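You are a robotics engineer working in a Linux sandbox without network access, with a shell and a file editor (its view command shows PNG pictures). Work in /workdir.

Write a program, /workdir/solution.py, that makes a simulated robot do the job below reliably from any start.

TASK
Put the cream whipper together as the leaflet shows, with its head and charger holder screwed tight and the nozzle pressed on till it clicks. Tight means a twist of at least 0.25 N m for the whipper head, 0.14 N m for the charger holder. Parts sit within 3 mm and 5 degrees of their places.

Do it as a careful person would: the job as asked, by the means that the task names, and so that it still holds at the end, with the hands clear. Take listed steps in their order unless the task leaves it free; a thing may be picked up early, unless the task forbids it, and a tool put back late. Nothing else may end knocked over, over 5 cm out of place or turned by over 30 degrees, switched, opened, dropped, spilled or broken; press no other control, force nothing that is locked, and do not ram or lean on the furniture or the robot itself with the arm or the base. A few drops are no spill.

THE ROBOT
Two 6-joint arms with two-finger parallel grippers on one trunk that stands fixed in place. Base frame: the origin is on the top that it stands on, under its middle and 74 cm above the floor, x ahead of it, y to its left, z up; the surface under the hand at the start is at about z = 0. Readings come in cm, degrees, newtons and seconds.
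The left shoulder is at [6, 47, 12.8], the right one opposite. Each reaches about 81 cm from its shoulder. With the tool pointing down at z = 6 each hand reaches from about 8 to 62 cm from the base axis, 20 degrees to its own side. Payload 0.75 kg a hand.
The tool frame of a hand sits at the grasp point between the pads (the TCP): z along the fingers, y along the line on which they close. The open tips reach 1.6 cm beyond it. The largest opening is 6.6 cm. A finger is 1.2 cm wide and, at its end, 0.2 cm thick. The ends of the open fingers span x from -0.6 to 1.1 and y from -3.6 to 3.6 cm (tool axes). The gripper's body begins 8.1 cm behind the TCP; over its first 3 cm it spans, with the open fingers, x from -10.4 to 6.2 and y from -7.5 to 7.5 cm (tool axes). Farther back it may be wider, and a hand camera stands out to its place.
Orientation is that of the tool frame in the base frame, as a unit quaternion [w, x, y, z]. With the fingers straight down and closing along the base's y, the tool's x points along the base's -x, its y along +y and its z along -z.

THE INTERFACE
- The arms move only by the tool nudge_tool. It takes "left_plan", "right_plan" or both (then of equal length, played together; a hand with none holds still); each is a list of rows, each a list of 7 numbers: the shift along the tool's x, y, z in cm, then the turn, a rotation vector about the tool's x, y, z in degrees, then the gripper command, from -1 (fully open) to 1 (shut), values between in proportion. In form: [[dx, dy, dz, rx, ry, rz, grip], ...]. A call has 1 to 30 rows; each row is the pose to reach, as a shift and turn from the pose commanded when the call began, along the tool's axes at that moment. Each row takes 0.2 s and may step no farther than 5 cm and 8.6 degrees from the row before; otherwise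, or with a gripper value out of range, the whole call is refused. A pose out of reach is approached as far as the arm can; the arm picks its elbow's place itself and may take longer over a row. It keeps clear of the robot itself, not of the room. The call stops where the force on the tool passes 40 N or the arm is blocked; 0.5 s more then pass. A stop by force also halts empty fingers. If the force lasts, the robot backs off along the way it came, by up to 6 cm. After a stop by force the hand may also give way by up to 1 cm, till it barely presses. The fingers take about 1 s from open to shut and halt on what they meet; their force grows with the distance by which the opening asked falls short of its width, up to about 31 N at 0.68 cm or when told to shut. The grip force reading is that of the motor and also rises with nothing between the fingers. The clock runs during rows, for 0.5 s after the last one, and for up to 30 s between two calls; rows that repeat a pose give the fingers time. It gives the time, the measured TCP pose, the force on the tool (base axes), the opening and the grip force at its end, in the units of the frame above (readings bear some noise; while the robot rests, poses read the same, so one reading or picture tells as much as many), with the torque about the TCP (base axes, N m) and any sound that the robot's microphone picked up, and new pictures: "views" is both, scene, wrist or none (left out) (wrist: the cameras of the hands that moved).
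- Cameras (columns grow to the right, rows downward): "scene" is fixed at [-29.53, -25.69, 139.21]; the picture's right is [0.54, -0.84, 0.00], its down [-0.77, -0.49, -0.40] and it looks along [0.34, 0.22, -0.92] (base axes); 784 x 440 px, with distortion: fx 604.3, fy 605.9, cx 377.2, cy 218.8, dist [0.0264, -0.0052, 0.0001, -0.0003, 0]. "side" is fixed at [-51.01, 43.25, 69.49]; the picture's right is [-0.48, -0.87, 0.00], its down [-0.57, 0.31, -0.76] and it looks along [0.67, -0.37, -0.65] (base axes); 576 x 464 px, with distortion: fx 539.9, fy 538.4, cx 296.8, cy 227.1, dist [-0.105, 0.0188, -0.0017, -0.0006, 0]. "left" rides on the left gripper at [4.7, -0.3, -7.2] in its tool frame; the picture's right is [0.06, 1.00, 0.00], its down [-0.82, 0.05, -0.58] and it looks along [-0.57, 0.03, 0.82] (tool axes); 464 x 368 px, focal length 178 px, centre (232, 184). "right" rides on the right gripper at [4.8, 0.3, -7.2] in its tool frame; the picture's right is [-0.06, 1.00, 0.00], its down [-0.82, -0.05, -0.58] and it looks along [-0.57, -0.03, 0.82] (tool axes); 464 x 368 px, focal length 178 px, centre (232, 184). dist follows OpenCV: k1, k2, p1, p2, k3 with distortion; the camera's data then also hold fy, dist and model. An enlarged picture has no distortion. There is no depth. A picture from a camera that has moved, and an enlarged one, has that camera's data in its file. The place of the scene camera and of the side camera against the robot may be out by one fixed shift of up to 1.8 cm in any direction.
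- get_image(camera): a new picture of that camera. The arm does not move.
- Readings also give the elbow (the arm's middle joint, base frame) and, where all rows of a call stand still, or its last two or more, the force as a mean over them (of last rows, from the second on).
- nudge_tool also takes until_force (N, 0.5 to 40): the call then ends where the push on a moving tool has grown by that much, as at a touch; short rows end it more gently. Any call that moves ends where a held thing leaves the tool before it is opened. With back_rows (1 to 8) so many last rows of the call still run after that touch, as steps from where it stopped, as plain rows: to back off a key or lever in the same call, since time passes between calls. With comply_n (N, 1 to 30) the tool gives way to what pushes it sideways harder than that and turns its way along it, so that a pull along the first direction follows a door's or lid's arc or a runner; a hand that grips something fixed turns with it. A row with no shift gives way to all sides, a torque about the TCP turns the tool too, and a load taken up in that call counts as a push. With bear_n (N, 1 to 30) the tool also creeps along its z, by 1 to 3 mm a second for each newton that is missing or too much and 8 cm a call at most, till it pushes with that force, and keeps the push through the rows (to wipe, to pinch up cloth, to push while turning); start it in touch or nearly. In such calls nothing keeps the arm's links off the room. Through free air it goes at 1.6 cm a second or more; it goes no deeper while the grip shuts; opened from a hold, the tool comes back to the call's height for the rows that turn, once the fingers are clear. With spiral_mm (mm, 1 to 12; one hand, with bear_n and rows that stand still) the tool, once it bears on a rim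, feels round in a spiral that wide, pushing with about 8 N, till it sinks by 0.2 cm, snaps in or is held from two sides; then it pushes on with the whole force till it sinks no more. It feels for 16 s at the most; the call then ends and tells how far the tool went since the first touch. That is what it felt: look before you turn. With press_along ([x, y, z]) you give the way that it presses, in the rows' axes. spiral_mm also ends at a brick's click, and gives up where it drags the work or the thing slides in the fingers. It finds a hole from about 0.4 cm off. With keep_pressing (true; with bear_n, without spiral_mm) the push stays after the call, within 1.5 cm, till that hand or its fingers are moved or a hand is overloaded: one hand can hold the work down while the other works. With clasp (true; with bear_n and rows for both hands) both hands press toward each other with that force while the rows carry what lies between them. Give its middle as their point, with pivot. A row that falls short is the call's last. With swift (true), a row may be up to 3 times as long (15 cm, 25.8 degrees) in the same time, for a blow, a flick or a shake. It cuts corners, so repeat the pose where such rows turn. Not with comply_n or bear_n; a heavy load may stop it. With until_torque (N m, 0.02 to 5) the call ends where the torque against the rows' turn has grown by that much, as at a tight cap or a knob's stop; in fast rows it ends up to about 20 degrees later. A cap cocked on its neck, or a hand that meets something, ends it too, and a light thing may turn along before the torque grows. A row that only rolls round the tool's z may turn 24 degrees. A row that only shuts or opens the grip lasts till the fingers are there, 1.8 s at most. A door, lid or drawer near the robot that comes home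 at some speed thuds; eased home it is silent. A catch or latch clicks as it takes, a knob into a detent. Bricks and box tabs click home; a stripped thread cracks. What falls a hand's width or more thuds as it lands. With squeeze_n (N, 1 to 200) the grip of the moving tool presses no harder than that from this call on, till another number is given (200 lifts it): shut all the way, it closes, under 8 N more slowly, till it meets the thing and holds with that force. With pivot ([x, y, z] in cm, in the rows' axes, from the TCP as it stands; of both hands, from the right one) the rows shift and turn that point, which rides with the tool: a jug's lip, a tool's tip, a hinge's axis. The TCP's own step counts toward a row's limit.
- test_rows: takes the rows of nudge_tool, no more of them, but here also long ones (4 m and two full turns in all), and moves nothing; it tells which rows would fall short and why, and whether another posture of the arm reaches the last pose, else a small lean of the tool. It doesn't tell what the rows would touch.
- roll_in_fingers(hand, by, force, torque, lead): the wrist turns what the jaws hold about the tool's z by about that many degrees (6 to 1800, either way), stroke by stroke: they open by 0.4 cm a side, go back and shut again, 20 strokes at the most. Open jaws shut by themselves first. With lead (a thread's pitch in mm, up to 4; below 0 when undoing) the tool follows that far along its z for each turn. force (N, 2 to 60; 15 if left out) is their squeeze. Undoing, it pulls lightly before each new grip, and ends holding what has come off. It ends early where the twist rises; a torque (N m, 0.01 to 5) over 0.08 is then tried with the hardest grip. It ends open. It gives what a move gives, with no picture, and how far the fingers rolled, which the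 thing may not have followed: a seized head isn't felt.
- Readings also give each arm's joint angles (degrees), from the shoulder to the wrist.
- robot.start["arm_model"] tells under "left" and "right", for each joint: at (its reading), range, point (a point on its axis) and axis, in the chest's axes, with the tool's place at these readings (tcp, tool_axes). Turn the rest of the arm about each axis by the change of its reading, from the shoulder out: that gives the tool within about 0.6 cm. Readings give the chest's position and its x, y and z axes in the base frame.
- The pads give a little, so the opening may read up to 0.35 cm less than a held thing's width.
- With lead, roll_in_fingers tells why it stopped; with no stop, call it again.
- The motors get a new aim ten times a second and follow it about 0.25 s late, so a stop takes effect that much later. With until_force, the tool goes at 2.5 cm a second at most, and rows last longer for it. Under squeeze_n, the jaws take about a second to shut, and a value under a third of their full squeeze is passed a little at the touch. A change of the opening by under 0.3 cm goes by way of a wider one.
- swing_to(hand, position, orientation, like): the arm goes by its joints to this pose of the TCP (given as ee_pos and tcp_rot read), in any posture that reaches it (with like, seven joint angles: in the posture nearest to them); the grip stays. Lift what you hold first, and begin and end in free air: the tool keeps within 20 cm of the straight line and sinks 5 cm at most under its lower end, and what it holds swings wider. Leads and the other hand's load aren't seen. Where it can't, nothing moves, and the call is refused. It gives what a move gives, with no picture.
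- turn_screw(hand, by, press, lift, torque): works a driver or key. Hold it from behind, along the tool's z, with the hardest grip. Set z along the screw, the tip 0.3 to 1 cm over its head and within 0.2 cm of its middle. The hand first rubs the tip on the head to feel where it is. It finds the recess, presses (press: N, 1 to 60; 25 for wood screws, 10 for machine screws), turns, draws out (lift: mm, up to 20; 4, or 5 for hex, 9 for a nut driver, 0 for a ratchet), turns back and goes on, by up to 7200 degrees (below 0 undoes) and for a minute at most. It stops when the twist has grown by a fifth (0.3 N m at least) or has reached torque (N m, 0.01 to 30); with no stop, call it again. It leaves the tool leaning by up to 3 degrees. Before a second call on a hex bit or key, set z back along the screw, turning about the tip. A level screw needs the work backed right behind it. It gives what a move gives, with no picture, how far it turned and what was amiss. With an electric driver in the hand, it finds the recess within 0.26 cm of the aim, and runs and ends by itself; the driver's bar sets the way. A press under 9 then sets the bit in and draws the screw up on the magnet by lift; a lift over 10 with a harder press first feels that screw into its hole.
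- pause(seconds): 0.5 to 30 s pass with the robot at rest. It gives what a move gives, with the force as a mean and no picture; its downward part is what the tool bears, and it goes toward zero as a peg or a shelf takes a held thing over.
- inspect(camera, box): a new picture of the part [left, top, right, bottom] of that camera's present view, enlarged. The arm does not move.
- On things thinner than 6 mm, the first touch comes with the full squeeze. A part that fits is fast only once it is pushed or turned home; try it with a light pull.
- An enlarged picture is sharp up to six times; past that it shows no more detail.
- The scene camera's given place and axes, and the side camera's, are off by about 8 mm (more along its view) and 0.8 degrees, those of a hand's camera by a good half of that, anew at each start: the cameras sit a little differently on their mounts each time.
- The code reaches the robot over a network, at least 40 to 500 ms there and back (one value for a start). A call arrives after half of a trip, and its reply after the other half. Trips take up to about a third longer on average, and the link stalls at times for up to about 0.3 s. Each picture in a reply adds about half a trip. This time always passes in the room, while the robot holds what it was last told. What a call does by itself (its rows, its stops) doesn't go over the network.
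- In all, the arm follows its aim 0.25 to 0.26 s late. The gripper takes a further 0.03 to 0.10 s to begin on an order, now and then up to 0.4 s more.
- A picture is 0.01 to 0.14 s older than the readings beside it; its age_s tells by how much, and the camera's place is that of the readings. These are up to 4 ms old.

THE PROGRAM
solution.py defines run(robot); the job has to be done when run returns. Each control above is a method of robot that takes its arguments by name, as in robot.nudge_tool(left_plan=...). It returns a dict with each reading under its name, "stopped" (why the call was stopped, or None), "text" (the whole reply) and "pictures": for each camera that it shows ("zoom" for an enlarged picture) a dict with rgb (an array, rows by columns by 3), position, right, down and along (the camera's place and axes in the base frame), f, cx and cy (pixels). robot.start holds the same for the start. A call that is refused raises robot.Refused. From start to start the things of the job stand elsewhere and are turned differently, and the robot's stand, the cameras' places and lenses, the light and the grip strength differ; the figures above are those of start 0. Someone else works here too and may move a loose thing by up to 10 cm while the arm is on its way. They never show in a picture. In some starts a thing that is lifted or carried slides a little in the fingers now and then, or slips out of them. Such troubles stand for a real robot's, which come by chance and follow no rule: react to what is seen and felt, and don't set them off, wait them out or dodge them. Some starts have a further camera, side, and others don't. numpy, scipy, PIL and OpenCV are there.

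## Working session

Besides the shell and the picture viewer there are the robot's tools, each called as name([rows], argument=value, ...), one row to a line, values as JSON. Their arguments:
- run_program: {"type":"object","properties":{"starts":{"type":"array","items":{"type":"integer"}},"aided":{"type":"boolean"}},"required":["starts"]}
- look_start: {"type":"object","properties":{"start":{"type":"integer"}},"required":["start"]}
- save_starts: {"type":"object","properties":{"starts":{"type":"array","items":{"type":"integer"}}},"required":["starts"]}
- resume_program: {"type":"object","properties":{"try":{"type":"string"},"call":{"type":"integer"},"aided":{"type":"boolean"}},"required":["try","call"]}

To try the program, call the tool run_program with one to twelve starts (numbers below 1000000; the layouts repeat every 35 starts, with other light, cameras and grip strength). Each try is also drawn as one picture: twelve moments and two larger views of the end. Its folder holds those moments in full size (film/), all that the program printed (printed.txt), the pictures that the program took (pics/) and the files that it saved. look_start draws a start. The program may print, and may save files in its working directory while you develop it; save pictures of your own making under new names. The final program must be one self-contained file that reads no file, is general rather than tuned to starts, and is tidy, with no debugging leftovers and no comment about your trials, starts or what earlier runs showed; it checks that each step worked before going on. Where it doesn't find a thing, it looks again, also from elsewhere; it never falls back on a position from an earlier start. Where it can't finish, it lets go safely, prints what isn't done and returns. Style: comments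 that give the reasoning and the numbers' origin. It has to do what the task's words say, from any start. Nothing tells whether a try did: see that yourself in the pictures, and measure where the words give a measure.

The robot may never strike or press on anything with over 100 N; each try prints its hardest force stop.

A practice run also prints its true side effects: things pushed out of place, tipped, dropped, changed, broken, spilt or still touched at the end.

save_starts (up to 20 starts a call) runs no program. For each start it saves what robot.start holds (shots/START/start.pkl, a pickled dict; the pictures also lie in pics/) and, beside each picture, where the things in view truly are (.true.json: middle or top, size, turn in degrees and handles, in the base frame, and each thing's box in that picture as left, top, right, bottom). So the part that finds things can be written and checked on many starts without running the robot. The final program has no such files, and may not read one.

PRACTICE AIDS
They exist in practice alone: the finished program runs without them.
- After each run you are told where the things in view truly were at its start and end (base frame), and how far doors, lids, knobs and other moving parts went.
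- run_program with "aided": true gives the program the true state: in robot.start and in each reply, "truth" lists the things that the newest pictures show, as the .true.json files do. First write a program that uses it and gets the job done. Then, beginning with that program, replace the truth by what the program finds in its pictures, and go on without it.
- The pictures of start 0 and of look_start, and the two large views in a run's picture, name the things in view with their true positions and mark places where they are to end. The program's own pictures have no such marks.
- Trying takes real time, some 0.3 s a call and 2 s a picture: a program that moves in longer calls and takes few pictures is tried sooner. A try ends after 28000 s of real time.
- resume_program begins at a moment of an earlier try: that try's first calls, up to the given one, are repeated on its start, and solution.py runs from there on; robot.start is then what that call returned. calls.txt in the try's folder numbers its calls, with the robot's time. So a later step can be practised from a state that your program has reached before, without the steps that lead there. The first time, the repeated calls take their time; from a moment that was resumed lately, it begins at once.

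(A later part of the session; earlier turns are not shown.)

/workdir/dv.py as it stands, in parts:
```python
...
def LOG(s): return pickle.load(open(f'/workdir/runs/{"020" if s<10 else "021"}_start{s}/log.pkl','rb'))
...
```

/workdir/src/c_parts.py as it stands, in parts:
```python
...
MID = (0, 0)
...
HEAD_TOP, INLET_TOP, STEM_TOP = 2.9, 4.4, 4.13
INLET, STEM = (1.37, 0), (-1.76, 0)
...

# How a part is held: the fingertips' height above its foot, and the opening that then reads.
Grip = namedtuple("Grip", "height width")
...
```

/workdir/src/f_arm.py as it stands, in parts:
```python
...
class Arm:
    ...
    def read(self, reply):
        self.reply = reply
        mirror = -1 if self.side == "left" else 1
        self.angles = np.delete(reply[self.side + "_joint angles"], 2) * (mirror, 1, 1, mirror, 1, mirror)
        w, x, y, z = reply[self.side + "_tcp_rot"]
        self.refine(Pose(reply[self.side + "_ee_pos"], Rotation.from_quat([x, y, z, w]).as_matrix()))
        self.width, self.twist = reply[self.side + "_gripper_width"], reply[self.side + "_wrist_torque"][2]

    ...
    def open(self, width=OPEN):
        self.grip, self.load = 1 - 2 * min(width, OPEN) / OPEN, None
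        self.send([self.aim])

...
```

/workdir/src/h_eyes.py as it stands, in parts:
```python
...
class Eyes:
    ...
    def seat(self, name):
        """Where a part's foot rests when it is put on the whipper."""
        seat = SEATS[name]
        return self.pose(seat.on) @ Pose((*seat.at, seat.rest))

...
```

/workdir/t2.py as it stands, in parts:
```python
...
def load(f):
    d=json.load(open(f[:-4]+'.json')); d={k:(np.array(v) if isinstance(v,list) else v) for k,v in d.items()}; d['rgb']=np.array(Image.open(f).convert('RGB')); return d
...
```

```bash
cd /workdir && cat dv.py exp/common.py exp/c1.py exp/m5.py exp/m6.py exp/m7.py exp/m4.py; cat mont.py; ls runs runs/021 runs/018 | head -80
```

```text
import sys,glob,pickle,json,time,os
for _f in sorted(glob.glob('/workdir/src/[a-k]_*.py')): exec(compile(open(_f).read(),_f,'exec'))
from mont import mont
np.set_printoptions(precision=2, suppress=True, linewidth=170)
SH={'whipper bottle':BOTTLE,'whipper gasket':GASKET,'whipper head':HEAD,'gas charger':CHARGER,'charger holder':HOLDER,'whipper nozzle':NOZZLE}
def q2R(q): return Rotation.from_quat([q[1], q[2], q[3], q[0]]).as_matrix()
def tpose(t):
    p=vec(*t['centre'][:2],t['foot_top_z'][0]); R=spin(t['yaw'])
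    if 'head' in t['name']: p=p-R@vec(0,0.65,0)
    return Pose(p,R)
def draw(view,items,S=2,gain=1.3,col=(0,255,0),im=None):
    if im is None: im=np.clip(cv2.resize(view.rgb[...,::-1],None,fx=S,fy=S,interpolation=cv2.INTER_CUBIC)*float(gain),0,255).astype('u1')
    for sh,po in items:
        o=Outline(view,sh,po,[x for x in items if x[1] is not po],spacing=8/S)
        for u in (o.uv+.5)*S-.5: cv2.circle(im,tuple(np.int32(u*16)),12,col,-1,cv2.LINE_AA,4)
    return im
def crop(im,view,P,half,S=2):
    u=(view.pixels(P)+.5)*S; h=int(half*view.scale(P)*S)
    return cv2.getRectSubPix(im,(2*h,2*h),tuple(map(float,u)))
def qfit(view,sh,po,sig,reach=30,others=()):
    sig=np.array(sig,float)
    if reach:
        o=Outline(view,sh,po,others,clip=False); s,m=o.best_shift(reach)
        c=po(sh.middle); d=view.rays(view.pixels(c)+s); po=po.moved(view.pose.p+d*((c-view.pose.p)@view.pose.axis)-c)
    x=np.zeros(6)
    for r in (8,6,4,3,2,1.5,1.5):
        o=Outline(view,sh,po,others); e,w=o.offsets(r); J=o.sensitivity(po.p)
        w=w/(1+(e/(r/2))**2)
        dx=np.linalg.solve(J.T@(w[:,None]*J)/4+np.diag(sig**-2),J.T@(w*e)/4-x/sig**2); x+=dx; po=po.moved(dx[:3],dx[3:])
    return po,float((w*(abs(e)<1.2)).mean())
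SH.update({'charger block':BLOCK,'leaflet':LEAFLET})
def LOG(s): return pickle.load(open(f'/workdir/runs/{"020" if s<10 else "021"}_start{s}/log.pkl','rb'))
def CAM(s,k):
    C=pickle.load(open('/workdir/cams.pkl','rb')); L=LOG(s)
    v=View(L[0][1]['pictures']['side'] if k=='side' else L[1][1]['pictures']['scene']); v.pose=Pose(*C[s,k]); return v,C[s]
import pickle
np.set_printoptions(precision=2, suppress=True, linewidth=170)
def known(robot):
    S=Survey(); h='right'; S.add_camera(h,Pose()); S.add_camera('left',Pose())
    S.x[S.index[h,'joints']]=[0.79,0.31,-0.07,-2.54,-1.04,-0.44]; S.x[S.index[h,'foot']]=[-0.44,0.28,0]
    return S
def TR(r): return {t['name'].split()[-1]:t for t in r.get('truth',[])}
def short(t): return (t['centre'],t['yaw'],t['tilt'],t['foot_top_z'])
def extra(r): return [l for l in r['text'].split('\n') if not l.startswith(('left','right_','chest','time','right joints'))]
def st(a,tag=''): print(tag,'t%.0f'%a.reply['time'],'p',a.tool.p,'w',a.width,a.reply[a.side+'_finger_force'],'F',a.force,'T',a.torque,a.reply['stopped'] or '',extra(a.reply) or '')
def run(robot):
    S=known(robot); S.x[:]=0; log=[('start',robot.start)]; A={h:Arm(robot,h,S) for h in SHOULDER}
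    def swing(a,q):
        n=int(np.ceil(np.abs(q-a.angles).max()/5))+1; a.follow([a.angles+(q-a.angles)*i/n for i in range(1,n+1)])
    park=vec(0,-19,91,0,109,0)
    for a in A.values():
        swing(a,park+vec(a.angles[0],0,0,0,0,a.angles[5])); swing(a,park)
    r=robot.get_image(camera='scene'); log.append(('scene',r)); v=View(r['pictures']['scene'])
    c=v.pixels(np.array([(x,y,z) for x in (-14,38) for y in (-40,40) for z in (0,10)],float)); lo=np.maximum(c.min(0),0); hi=np.minimum(c.max(0),(v.w,v.h))
    z=10/v.scale(vec(12,0,0)); size=vec(v.w,v.h)/z; lap=8*v.scale(vec(12,0,0)); n=np.ceil((hi-lo-lap)/(size-lap)).astype(int); print(n,z)
    for u in np.linspace(lo[0],max(hi[0]-size[0],0),n[0]):
        for w in np.linspace(lo[1],max(hi[1]-size[1],0),n[1]):
            log.append(('tile',robot.inspect(camera='scene',box=[int(u),int(w),int(u+size[0]),int(w+size[1])])))
    for h,a in A.items():
        s=1 if h=='left' else -1
        q=a.solve([Pose((16,s*16,29),down(0))])[0]; swing(a,park+vec(q[0],0,0,0,0,q[5])); swing(a,q); log.append((h,robot.get_image(camera=h),a.angles.copy())); swing(a,park+vec(q[0],0,0,0,0,q[5])); swing(a,park)
    pickle.dump(log,open('log.pkl','wb'))
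def run(robot):
    S=known(robot); S.x[S.index['left','joints']]=[0.85,0.08,-0.68,-1.8,2.31,1.45]; a=Arm(robot,'right',S); b=Arm(robot,'left',S); log=[]
    a.sag=vec(-0.21,-0.51,-0.24,0.67,0.06,-0.27); a.aim=a.angles+a.sag+[0,.5,0,0,0,2.2]
    b.aim=vec(-78.94,44.6,88.26,27.6,-43.92,-20.91); b.sag=vec(-0.37,-0.82,-0.48,-0.66,-0.13,-0.39); b.grip=a.grip=1
    def look(tag,*names):
        r=robot.get_image(camera='right'); log.append((tag,r,a.angles.copy())); t=TR(r)
        print(tag,[(n,short(t[n])) for n in names if n in t]); return t
    a.send([a.angles+a.sag]); a.open(); a.go(a.tool.moved(7*UP)); b.open(); b.go(b.tool@Pose((0,0,-7))); b.go(b.tool.moved((3,12,16))); q=vec(-10,-30,100,0,100,0); b.follow([b.angles+(q-b.angles)*i/25 for i in range(1,26)]); print(b.angles)
    a.go(Pose((14,-19,23),down(70))); t=look('clear','head','bottle')
    H=tpose(t['head']); I=H(vec(*INLET,INLET_TOP)); print('inlet',I,'stem',H(vec(*STEM,STEM_TOP)))
    C=vec(9.3,6.2,0); R=down(150)
    def at(p,z,R,x=.3): return Pose(p+z*UP-R@vec(x,0,TIP),R)
    go=a.go; a.open(4)
    go(Pose((13,-6,20),R)); go(at(C,8,R),within=.1); go(at(C,4,R),step=1,within=.08); a.shut(); st(a,'shut'); look('c','charger')
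    go(at(C,7,R)); go(Pose((12,-5,18),R)); go(Pose((13,-12,25),R)); t=look('c','charger'); hold=a.tool.inv()(vec(*t['charger']['centre'])-3.25*UP); print(hold)
    def place(z): return Pose(I+z*UP-R@hold,R)
    go(place(2.5)); go(place(.3),within=.06); look('over','charger','head')
    for z in (-.4,-1,-1.5,-2):
        go(place(z),step=.3,touching=True); st(a,z); look('','charger')
        if a.tool.p[2]-place(z).p[2]>.25: break
    a.open(4); st(a,'open'); look('','charger','head'); go(a.tool.moved(4*UP)); a.open(); t=look('up','charger','head')
    D=vec(4.7,-10.9,0); R=down(200)
    go(Pose((8,-11,25),R)); go(at(D,9,R),within=.1); go(at(D,4.7,R),step=1,within=.08); a.shut(); st(a,'shut')
    go(at(D,27,R)); t=look('d','holder','charger'); hold=a.tool.inv()(vec(*t['holder']['centre'])-3.6*UP); print(hold)
    R=down(222); go(place(6.5)); look('','holder','charger'); go(place(3),step=1); go(place(.5),within=.06); look('over','holder','head','charger')
    for z in (-.3,-.8,-1.3):
        go(place(z),step=.3,touching=True); st(a,z); look('','holder')
        if a.tool.p[2]-place(z).p[2]>.2: break
    print(a.aim,a.sag,b.aim,b.sag)
    pickle.dump(log,open('log.pkl','wb'))
def run(robot):
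    S=known(robot); S.x[S.index['left','joints']]=[0.85,0.08,-0.68,-1.8,2.31,1.45]; S.x[S.index['left','foot']]=[.05,-.25,-.1]; a=Arm(robot,'right',S); b=Arm(robot,'left',S); log=[]
    a.aim=vec(68.28,-16.65,110.59,2.87,88.51,-153.03); a.sag=vec(-0.55,0.63,-0.27,0.33,0.55,-1.09); a.grip=1
    b.aim=vec(-9.94,-31.44,99.64,-0.58,100.11,-0.25); b.sag=vec(0.54,0.27,-0.39,-0.53,0.44,0.43); b.grip=-1
    def look(tag,*names):
        r=robot.get_image(camera='right'); log.append((tag,r,a.angles.copy())); t=TR(r)
        print(tag,[(n,short(t[n])) for n in names if n in t]); return t
    B=vec(14.4,-20.6,0); Rs=spin(-95)@pitch(95)
    def hp(back,z): return Pose(B+z*UP-spin(-95)[:,0]*back,Rs)
    q=b.solve([hp(20,24)],vec(0,0,0,0,-40,0))[0]
    b.follow([b.angles+(q-b.angles)*i/25 for i in range(1,26)]); b.go(hp(9,14)); b.go(hp(6.5,7.5),within=.1)
    b.go(hp(5,7.5),within=.1); b.go(hp(.8,7.5),step=.7); b.shut(); st(b,'shut'); look('','bottle','holder')
    P0=a.tool; hold=vec(0.19,.11,6.22); C=P0(hold); st(a,'s')
    def pose(d,z): return Pose(C+z*UP,spin(-d)@P0.R)@Pose(-hold)
    d=0; total=0; stop=False
    for stroke in range(6):
        while d<300 and not stop:
            path=[pose(d+e,-(total+e)/360*.2-.05) for e in np.arange(7.5,61,7.5)]; r0=a.angles[5]
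            stop=not a.follow(a.solve(path),touching=True,until_torque=.12); d+=60; total+=60; print(total,'%.0f'%(a.angles[5]-r0),'z %.2f'%a.tool.p[2],a.width,'Fz',a.force[2],'Tz',a.torque[2],'lag %.2f'%(a.aim-a.angles)[5],extra(a.reply) or '')
        look('','holder','bottle')
        if stop: break
        z=-total/360*.2; a.open(4.5); a.follow(a.solve([pose(e,z) for e in np.arange(292.5,-1,-7.5)])); d=0; a.shut()
    a0=a.aim.copy()
    for d in np.arange(3,25,3):
        a.send([a0+vec(0,0,0,0,0,d)]); print(d,a.width,'Fz',a.force[2],'Tz',a.torque[2],'lag %.2f'%(a.aim-a.angles)[5],extra(a.reply) or '',end=''); look('','holder')
    pickle.dump(log,open('log.pkl','wb'))
def run(robot):
    S=known(robot); S.x[S.index['left','joints']]=[0.85,0.08,-0.68,-1.8,2.31,1.45]; a=Arm(robot,'right',S); b=Arm(robot,'left',S); log=[]
    a.aim=a.angles+[0,.5,0,0,0,1.5]; b.grip=a.grip=1
    def look(tag,*names):
        r=robot.get_image(camera='right'); log.append((tag,r,a.angles.copy())); t=TR(r)
        print(tag,[(n,short(t[n])) for n in names if n in t]); return t
    a.send([a.angles]); a.open(); a.go(a.tool.moved(6*UP)); b.open(); b.go(b.tool@Pose((0,0,-7))); b.go(b.tool.moved((3,12,16))); q=vec(-10,-30,100,0,100,0); b.follow([b.angles+(q-b.angles)*i/25 for i in range(1,26)])
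    a.go(Pose((16,-18,26),down(40))); t=look('clear','head','bottle')
    H=tpose(t['head']); I=H(vec(*STEM,STEM_TOP)); print('stem',I)
    def lean(az): return spin(az)@pitch(165)
    C=vec(24.1,-1,0); R=lean(30)
    def at(p,z,R,x=.3): return Pose(p+z*UP-R@vec(x,0,TIP),R)
    go=a.go; a.open(3.5)
    go(Pose((20,-8,24),R)); go(at(C,6,R),within=.1); go(at(C,2.2,R),step=1,within=.08); a.shut(); st(a,'shut'); look('c','nozzle')
    go(at(C,15,R)); R=lean(H.yaw); go(Pose((14,-11,26),R)); t=look('c','nozzle'); hold=a.tool.inv()(vec(*t['nozzle']['centre'])-2.2*UP); print(hold)
    def place(z): return Pose(I+z*UP-R@hold,R)
    go(place(7)); go(place(2.5)); go(place(.3),within=.06); look('over','nozzle','head')
    for z in (-.3,-.6,-.9,-1.2):
        go(place(z),step=.3,touching=True); st(a,z); look('','nozzle')
        if a.tool.p[2]-place(z).p[2]>.2: break
    P=a.tool
    for f in (4,8,12,16,20):
        a.follow(a.solve([P.moved(-.1*UP)]),push=-f*UP,rest=1); st(a,f); look('','nozzle','bottle')
        if 'click' in a.reply['text']: print(a.reply.keys()); break
    pickle.dump(log,open('log.pkl','wb'))
def run(robot):
    S=Survey(); T=TR(robot.start); b=Arm(robot,'left',S); a=Arm(robot,'right',S); log=[]
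    for x in (a,b): S.add_camera(x.side,x.reading.inv()@View(robot.start['pictures'][x.side]).given)
    S.x[S.index['right','joints']]=S.prior[S.index['right','joints']]=[0.79,0.31,-0.07,-2.54,-1.04,-0.44]; S.x[S.index['right','foot']]=S.prior[S.index['right','foot']]=[-0.44,0.28,0]
    M={n:S.add_mark(tpose(T[n])) for n in SHP}
    for k in M.values(): S.sigma[S.index[k][:2]]=.05
    S.solve(); fingers(S,b,robot.start['pictures']['left'])
    for p,az in (((16,15,24),-80),((20,5,18),-120),((14,2,24),-40)):
        b.go(Pose(p,down(az))); r=robot.get_image(camera='left'); sight(S,b,r['pictures']['left'],M)
    b.go(Pose((16,15,24),down(-80)))
    def look(tag,*names):
        r=robot.get_image(camera='right'); log.append((tag,r,a.angles.copy())); t=TR(r)
        print(tag,[(n,short(t[n])) for n in names if n in t]); return t
    B,G,H=[tpose(T[n]).p for n in ('bottle','gasket','head')]
    R=down(70)
    def at(p,z,R=R,x=0): return Pose(p+z*UP-R@vec(x,0,TIP),R)
    go=a.go
    go(at(G,20)); go(at(G,2.5,x=.33),within=.08); go(at(G,.45,x=.33),step=.7,within=.08); a.shut()
    go(at(G,17)); t=look('g2','gasket'); hold=a.tool.inv()(vec(*t['gasket']['centre']))
    def place(z): return Pose(B+z*UP-R@hold,R)
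    go(place(17)); go(place(14.2),within=.06); go(place(13.5),step=.3,touching=True); a.open()
    go(place(19)); t=look('g6','gasket','bottle'); B=tpose(t['bottle']).p
    R=down(80); go(at(H,20,R)); go(at(H,5.,R),within=.08); go(at(H,.8,R),step=1); a.shut()
    go(at(H,19,R)); t=look('h3','head'); hold=a.tool.inv()(vec(*t['head']['centre'])-spin(t['head']['yaw'])@vec(0,.65,0)-2.2*UP); print('hold',hold)
    def place(z,R): return Pose(B+z*UP-R@hold,R)
    R=down(72+150); go(place(18,down(147))); go(place(18,R)); go(place(14.3,R),within=.06); go(place(12.7,R),step=.4,touching=True); look('h4','head','bottle')
    Rs=spin(-95)@pitch(95)
    def hp(back,z): return Pose(B+z*UP-spin(-95)[:,0]*back,Rs)
    q=b.solve([hp(9,20)],vec(0,0,0,0,-40,0))[0]; print(b.angles,q)
    b.follow([b.angles+(q-b.angles)*i/25 for i in range(1,26)]); print(b.angles,b.sag)
    b.go(hp(6.5,7.5),within=.1); r=robot.get_image(camera='left'); log.append(('hold',r,b.angles.copy())); st(b,'pre')
    M={'bottle':S.add_mark(Pose(B))}; S.sigma[S.index[M['bottle']][:2]]=.05; S.solve(); p=b.tool.p
    print(sight(S,b,r['pictures']['left'],M),b.tool.p-p)
    b.go(hp(5,7.5),within=.1); b.go(hp(.8,7.5),step=.7); st(b,'in'); look('','bottle'); b.shut(); st(b,'shut'); look('','bottle','head')
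    log.append(('l',robot.get_image(camera='left'))); log.append(('s',robot.get_image(camera='side')))
    print(a.aim,a.sag,b.aim,b.sag)
    pickle.dump(log,open('log.pkl','wb'))
import sys, cv2, numpy as np
def mont(files, out, cols=2, w=700):
    ims=[]
    for f in files:
        im=cv2.imread(f) if isinstance(f,str) else f
        s=w/im.shape[1]
        im=cv2.resize(im,None,fx=s,fy=s,interpolation=cv2.INTER_AREA if s<1 else cv2.INTER_CUBIC)
        if isinstance(f,str): cv2.putText(im,f.split('/')[-1][:-4],(3,14),0,0.5,(0,255,255),1)
        ims.append(im)
    h=max(i.shape[0] for i in ims)
    rows=(len(ims)+cols-1)//cols
    M=np.zeros((rows*h,cols*w,3),np.uint8)
    for k,i in enumerate(ims):
        M[(k//cols)*h:(k//cols)*h+i.shape[0],(k%cols)*w:(k%cols)*w+i.shape[1]]=i[:,:w]
    cv2.imwrite(out,M)
if __name__=='__main__':
    mont(sys.argv[4:],sys.argv[1],int(sys.argv[2]),int(sys.argv[3]))
runs:
002_start0
003_start15
004_start6
005_start6
006_start6
007_start6
008_start6
009_start6
010_start6
011_start6
012_start6
013_start6
014_start6
015_start6
016_start6
017_start6
018_start6
019_start6
020_start0
020_start1
020_start2
020_start3
020_start4
020_start5
020_start6
020_start7
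020_start8
020_start9
021_start10
021_start11
021_start12
021_start13
021_start14
021_start15
021_start16
021_start17
021_start18
021_start19ls: cannot access 'runs/021': No such file or directory
ls: cannot access 'runs/018': No such file or directory
```

View /workdir/start0/pics/000_scene.png

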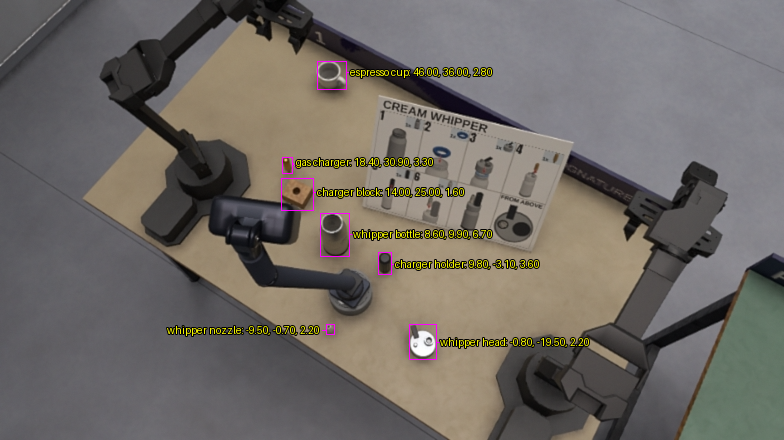

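```bash
cd /workdir && cat > t25.py <<'E'
from dv import *
for s in range(20):
    L=LOG(s); T={}
    for e in L:
        for t in e[1].get('truth',[]): T[t['name']]=t
    for f in glob.glob(f'shots/{s}/pics/*.true.json'):
        j=json.load(open(f))
        for t in (j if isinstance(j,list) else j.get('things',[])): T.setdefault(t['name'],t)
    print(s,' '.join('%s(%.0f,%.0f%s)'%(n.split()[-1][:4],*t['centre'][:2],',y%.0f'%t['yaw'] if n in('whipper head','leaflet') else '') for n,t in sorted(T.items(),key=lambda x:x[0].split()[-1])))
print(T['leaflet']); print(L[0][1].keys()); print(L[0][1]['text'][:1500])
E
python3 t25.py; cat tr.py; cat runs/019_start6/calls.txt | tail -5; ls runs/019_start6
```

```text
0 bloc(14,25) bott(9,10) char(18,31) cup(46,36) gask(-3,29) head(-1,-20,y-41) hold(10,-3) leaf(35,-8,y-74) nozz(-10,-1)
1 bloc(6,-25) bott(9,13) char(19,-25) gask(13,-3) head(24,10,y123) hold(30,24) leaf(-16,3,y88) nozz(7,-16)
2 bloc(1,-20) bott(23,-14) char(13,-11) gask(20,-5) head(22,18,y-29) hold(10,-7) nozz(5,24)
3 bloc(19,20) bott(10,-2) char(-0,15) cup(51,31) gask(8,12) head(17,-13,y-11) hold(28,-18) leaf(44,-6,y-88) nozz(4,-15)
4 bloc(6,-20) bott(19,1) char(14,8) gask(11,-11) head(2,15,y-118) hold(18,31) leaf(-19,-0,y94) nozz(21,13)
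5 bloc(19,20) bott(15,-1) char(6,22) cup(51,31) gask(9,9) head(-2,14,y136) hold(6,-14) leaf(43,2,y-99) nozz(24,-11)
6 bloc(19,10) bott(15,-20) char(9,6) cup(51,21) gask(24,-13) head(-2,-20,y170) hold(5,-11) leaf(46,-13,y-87) nozz(24,-1)
7 bloc(1,-10) bott(8,11) char(5,-20) gask(14,-18) head(13,-1,y-66) hold(22,20) leaf(-21,8,y93) nozz(7,28)
8 bloc(19,20) bott(1,-16) char(15,13) cup(51,31) gask(14,-2) head(8,12,y177) hold(24,-31) leaf(39,-4,y-106) nozz(13,-22)
9 bloc(1,-20) bott(11,-12) char(24,6) gask(20,-0) head(8,21,y-77) hold(20,18) leaf(-17,-2,y92) nozz(-2,12)
10 bloc(14,15) bott(2,-10) char(8,-1) cup(46,26) gask(19,-2) head(5,-29,y36) hold(10,-20) leaf(40,-15,y-79) nozz(14,-28)
11 bloc(19,10) bott(4,-31) char(8,-6) cup(51,21) gask(20,-19) head(-2,-13,y-174) hold(23,-35) leaf(41,-9,y-95) nozz(18,-3)
12 bloc(1,-10) bott(8,27) char(18,-0) gask(-3,11) head(14,8,y-85) hold(22,9) leaf(-22,13,y81) nozz(2,21)
13 bloc(1,-30) bott(2,-16) char(23,-29) gask(18,-15) head(15,21,y-73) hold(4,-9) leaf(-19,-5,y83) nozz(14,-8)
14 bloc(1,-30) bott(20,-9) char(5,-14) gask(2,-22) head(15,-23,y-140) hold(11,-4) leaf(-17,-3,y87) nozz(11,17)
15 bloc(19,30) bott(20,12) char(9,6) cup(51,41) gask(10,16) head(18,-7,y-66) hold(4,-10) leaf(47,10,y-91) nozz(29,-2)
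16 bloc(6,-25) bott(6,-10) char(19,5) gask(29,-5) head(19,-20,y108) hold(20,-10) leaf(-21,4,y94) nozz(10,1)
17 bloc(19,30) bott(9,8) char(10,19) cup(51,41) gask(18,16) head(13,-7,y-132) hold(15,-16) leaf(35,-2,y-84) nozz(-4,12)
18 bloc(6,-30) bott(18,-36) char(21,-13) gask(15,-16) head(11,17,y131) hold(27,-11) leaf(-19,-13,y86) nozz(4,22)
19 bloc(11,-30) bott(24,-16) char(7,-16) gask(28,-25) head(34,-14,y-51) hold(27,2) leaf(-17,0,y92) nozz(3,7)
{'name': 'leaflet', 'centre': [-17.1, 0.4, 13.3], 'size': [42.0, 19.3, 26.5], 'yaw': 92.0, 'tilt': 0, 'foot_top_z': [0.0, 26.5]}
dict_keys(['stopped', 'text', 'time', 'left_ee_pos', 'left_tcp_rot', 'left_force', 'left_wrist_torque', 'left_gripper_width', 'left_finger_force', 'left_joint angles', 'left_elbow', 'right_ee_pos', 'right_tcp_rot', 'right_force', 'right_wrist_torque', 'right_gripper_width', 'right_finger_force', 'right_joint angles', 'right_elbow', 'chest position', 'chest axes', 'truth', 'pictures', 'arm_model'])
time: 0.0
left_ee_pos: [30.01, 47.07, 32.48]
left_tcp_rot: [-0.006, 0.0, 1.0, 0.0]
left_force: [-0.4, -1.1, -0.1]
left_wrist_torque: [-0.01, 0.03, 0.04]
left_gripper_width: 6.59
left_finger_force: 0.0
left_joint angles: [-0.2, -19.1, 0.0, 90.9, 0.0, 109.0, -0.2]
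left_elbow: [1.83, 47.1, 43.07]
right_ee_pos: [29.57, -43.32, 34.28]
right_tcp_rot: [-0.006, 0.0, 1.0, 0.0]
right_force: [-0.1, -0.1, -0.1]
right_wrist_torque: [-0.02, 0.0, 0.0]
right_gripper_width: 6.62
right_finger_force: 0.0
right_joint angles: [8.8, -18.3, 0.0, 86.6, 0.1, 112.5, 8.8]
right_elbow: [2.3, -47.53, 43.35]
chest position: [-0.01, 0.02, 12.79]
chest axes: [[1.0, 0.0004, 0.0], [-0.0004, 1.0, 0.0], [0.0, 0.0, 1.0]]
import json,glob,pickle
def truth(s):
    T={}
    for f in glob.glob(f'shots/{s}/pics/*.true.json'):
        for t in json.load(open(f))['things']:
            T[t['name']]=t
    return T
if __name__=='__main__':
  for s in range(20):
    T=truth(s); st=pickle.load(open(f'shots/{s}/start.pkl','rb'))
    print(s, list(st['pictures']), st['left_ee_pos'], st['right_ee_pos'], st['chest position'], st['arm_model']['left']['point'][0])
    for k,t in sorted(T.items()): print('    ',k,t['centre'],t['size'],t['yaw'],t['tilt'])
299 408.0 s get_image
300 409.1 s nudge_tool
301 409.2 s get_image
302 410.3 s nudge_tool
303 410.4 s get_image
calls.txt
film
film.png
log.pkl
pics
printed.txt
solution.py
```

```bash
cd /workdir && df -h . | tail -1 && du -sh runs && python3 - <<'E'
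import re
p='/workdir/src/c_parts.py'; s=open(p).read()
a=s.index('# How a part is held')
s=s[:a]+'''# How a part is held: the height above its foot at which the pads pinch it, how far the tips reach past that, and the
# opening that then reads.
Grip = namedtuple("Grip", "height depth width")
GRIPS = dict(bottle=Grip(12.3, 0.2, 4.6), gasket=Grip(0.88, 0.43, 4.57), head=Grip(1.0, 0.2, 5.73),
             charger=Grip(4.2, 0.2, 1.59), holder=Grip(4.9, 0.2, 2.74), nozzle=Grip(2.7, 0.2, 1.31))
# Where it goes, in the leaflet's order: on which part and where on that; the heights of its foot above that part's
# where it passes over everything, begins to enter and comes to rest; and how far aside it must be to let the hand
# camera see the seat.
Seat = namedtuple("Seat", "on at over entry rest aside")
SEATS = dict(gasket=Seat("bottle", MID, 13.4, 13.4, 12.8, 4.2), head=Seat("bottle", MID, 13.9, 13.9, 12.8, 4.4),
             charger=Seat("head", INLET, 4.5, INLET_TOP, 3.0, 2.0), holder=Seat("head", INLET, 9.5, INLET_TOP, 3.8, 2.5),
             nozzle=Seat("head", STEM, 4.5, STEM_TOP, 3.6, 0.0))
# The threads: cm a turn, degrees from resting to seated, and the wrist torques (N m) to aim at and to be content with.
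# These lie above the 0.25 and 0.14 asked for by the wrist's friction and the reading's noise, 0.04 each.
Thread = namedtuple("Thread", "lead travel aim enough")
THREADS = dict(head=Thread(0.3, 1080, 0.42, 0.33), holder=Thread(0.2, 1070, 0.27, 0.22))
'''
open(p,'w').write(s)
E
sed -n 1,5p runs/019_start6/printed.txt | cut -c1-250; grep -n "" runs/018_start6/printed.txt | tail -32 | cut -c1-200; grep -n "" runs/015_start6/printed.txt | tail -40 | cut -c1-200
```

```text
/dev/vda        252G  2.1G   80G   3% /
565M	runs
clear [('head', ([14.9, -20.3, 14.1], -56.0, 0, [11.9, 16.3])), ('bottle', ([14.4, -20.7, 6.7], -96.0, 0, [0.0, 13.4]))]
stem [ 13.38 -19.2   16.03]
shut t392 p [24.02 -1.01  3.88] w 1.31 31.5 F [ 1.8  5.6 -0.4] T [-0.18  0.15 -0.07]  
c [('nozzle', ([24.1, -1.0, 2.2], -99.0, 0, [0.0, 4.4]))]
c [('nozzle', ([13.9, -11.1, 24.5], 175.0, 1, [22.3, 26.7]))]
2: [('bottle', ([14.4, -20.5, 6.7], -96.0, 0, [0.0, 13.4])), ('holder', ([15.1, -21.6, 19.3], 3.0, 0, [15.7, 22.9]))]
3:s t264 p [ 14.92 -21.72  22.02] w 2.75 31.6 F [ 0.6 -1.  12.1] T [-0.03 -0.03  0.03]  ['taken']
4:60 60 z 21.99 2.75 Fz -1.5 Tz 0.05 lag -0.58 
5:120 60 z 21.95 2.76 Fz -1.7 Tz 0.01 lag -0.59 
6:180 59 z 21.94 2.76 Fz 0.3 Tz 0.03 lag -0.54 
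7:240 60 z 21.90 2.76 Fz 2.4 Tz 0.05 lag -0.30 
8:300 61 z 21.86 2.76 Fz 2.9 Tz 0.04 lag -0.53 
9: [('holder', ([15.1, -21.8, 19.2], 63.0, 0, [15.5, 22.8])), ('bottle', ([14.4, -20.6, 6.7], -96.0, 0, [0.0, 13.4]))]
10:360 60 z 21.93 2.76 Fz 3.1 Tz 0.06 lag -0.70 
11:420 59 z 21.90 2.76 Fz 5.1 Tz 0.07 lag -0.22 
12:480 60 z 21.89 2.76 Fz 3.7 Tz 0.04 lag -0.56 
13:540 60 z 21.81 2.76 Fz 6.8 Tz 0.05 lag -0.34 
14:600 60 z 21.79 2.76 Fz 4.8 Tz 0.06 lag -0.37 
15: [('holder', ([15.2, -21.8, 19.0], 123.0, 0, [15.4, 22.6])), ('bottle', ([14.4, -20.7, 6.7], -96.0, 0, [0.0, 13.4]))]
16:660 60 z 21.67 2.75 Fz 4.9 Tz 0.06 lag -0.48 
17:720 59 z 21.63 2.75 Fz 4.0 Tz 0.0 lag -0.25 
18:780 60 z 21.60 2.75 Fz 6.1 Tz 0.02 lag -0.54 
19:840 60 z 21.54 2.75 Fz 6.3 Tz 0.03 lag -0.48 
20:900 61 z 21.52 2.75 Fz 5.8 Tz 0.09 lag -0.66 
21: [('holder', ([15.1, -21.8, 18.8], -178.0, 0, [15.2, 22.4])), ('bottle', ([14.4, -20.7, 6.7], -96.0, 0, [0.0, 13.4]))]
22:960 61 z 21.37 2.71 Fz 0.9 Tz 0.03 lag -0.40 
23:1020 60 z 21.36 2.71 Fz -0.1 Tz 0.01 lag -0.66 
24:1080 47 z 21.32 2.71 Fz 0.4 Tz -0.21 lag 0.00 ['stopped in row 7 (right hand): the torque grew by the amount asked; the commanded pose is now the measured one']
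25: [('holder', ([15.2, -21.8, 18.7], 14.0, 0, [15.1, 22.3])), ('bottle', ([14.4, -20.7, 6.7], -96.0, 0, [0.0, 13.4]))]
26:3 2.7 Fz -0.4 Tz 0.18 lag 2.90  [('holder', ([15.2, -21.8, 18.7], 14.0, 0, [15.1, 22.3]))]
27:6 2.7 Fz -1.4 Tz 0.27 lag 3.32  [('holder', ([15.1, -21.8, 18.7], 11.0, 0, [15.1, 22.3]))]
28:9 2.7 Fz 0.1 Tz 0.3 lag 3.46  [('holder', ([15.1, -21.8, 18.7], 9.0, 0, [15.1, 22.3]))]
29:12 2.7 Fz 0.1 Tz 0.28 lag 3.19  [('holder', ([15.1, -21.8, 18.7], 5.0, 0, [15.1, 22.3]))]
30:15 2.7 Fz 0.5 Tz 0.4 lag 3.83  [('holder', ([15.1, -21.8, 18.7], 3.0, 0, [15.1, 22.3]))]
31:18 2.7 Fz 1.8 Tz 0.54 lag 5.19  [('holder', ([15.1, -21.8, 18.7], 1.0, 0, [15.1, 22.3]))]
32:21 2.73 Fz 1.1 Tz 0.49 lag 4.51  [('holder', ([15.0, -21.8, 18.7], 1.0, 0, [15.1, 22.3]))]
33:24 2.79 Fz 0.4 Tz 0.43 lag 3.86  [('holder', ([15.0, -21.8, 18.7], 0.0, 0, [15.1, 22.3]))]
1:s t190 p [ 14.86 -20.08  14.26] w 5.73 31.1 F [ 2.7  6.5 -1. ] T [-0.28  0.1   0.06]  
2:    [([14.9, -20.1, 14.1], -48.0), ([14.4, -20.6, 6.7], -95.0)]
3:4 5.73 Fz -3.2 Tz 0.23 lag 0.61     [([14.9, -20.2, 14.1], -51.0), ([14.4, -20.6, 6.7], -95.0)]
4:8 5.73 Fz -5.3 Tz 0.38 lag 2.07     [([14.9, -20.2, 14.1], -53.0), ([14.4, -20.6, 6.7], -95.0)]
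5:12 5.73 Fz -3.6 Tz 0.39 lag 2.27     [([14.9, -20.2, 14.1], -55.0), ([14.3, -20.6, 6.7], -96.0)]
6:16 5.67 Fz -2.3 Tz 0.27 lag 1.62     [([14.8, -20.3, 14.1], -56.0), ([14.3, -20.6, 6.7], -97.0)]
7:20 5.65 Fz -1.8 Tz 0.42 lag 2.21     [([14.7, -20.3, 14.1], -57.0), ([14.3, -20.7, 6.7], -97.0)]
8:24 5.65 Fz -2.6 Tz 0.47 lag 2.62     [([14.7, -20.4, 14.1], -58.0), ([14.2, -20.7, 6.7], -98.0)]
9:28 5.65 Fz -0.1 Tz 0.54 lag 3.00     [([14.5, -20.4, 14.2], -59.0), ([14.1, -20.8, 6.8], -99.0)]
10:32 5.46 Fz -1.7 Tz 0.25 lag 0.86     [([14.5, -20.4, 14.2], -60.0), ([14.1, -20.8, 6.8], -99.0)]
11:36 5.4 Fz 0.1 Tz 0.37 lag 2.08     [([14.4, -20.4, 14.2], -60.0), ([14.1, -20.8, 6.8], -100.0)]
12:40 5.41 Fz 0.6 Tz 0.75 lag 4.57     [([14.4, -20.4, 14.2], -62.0), ([14.1, -20.8, 6.8], -100.0)]
13:[-0.36 -0.12  0.72]
14:[-0.44 -0.11  0.7 ]
```

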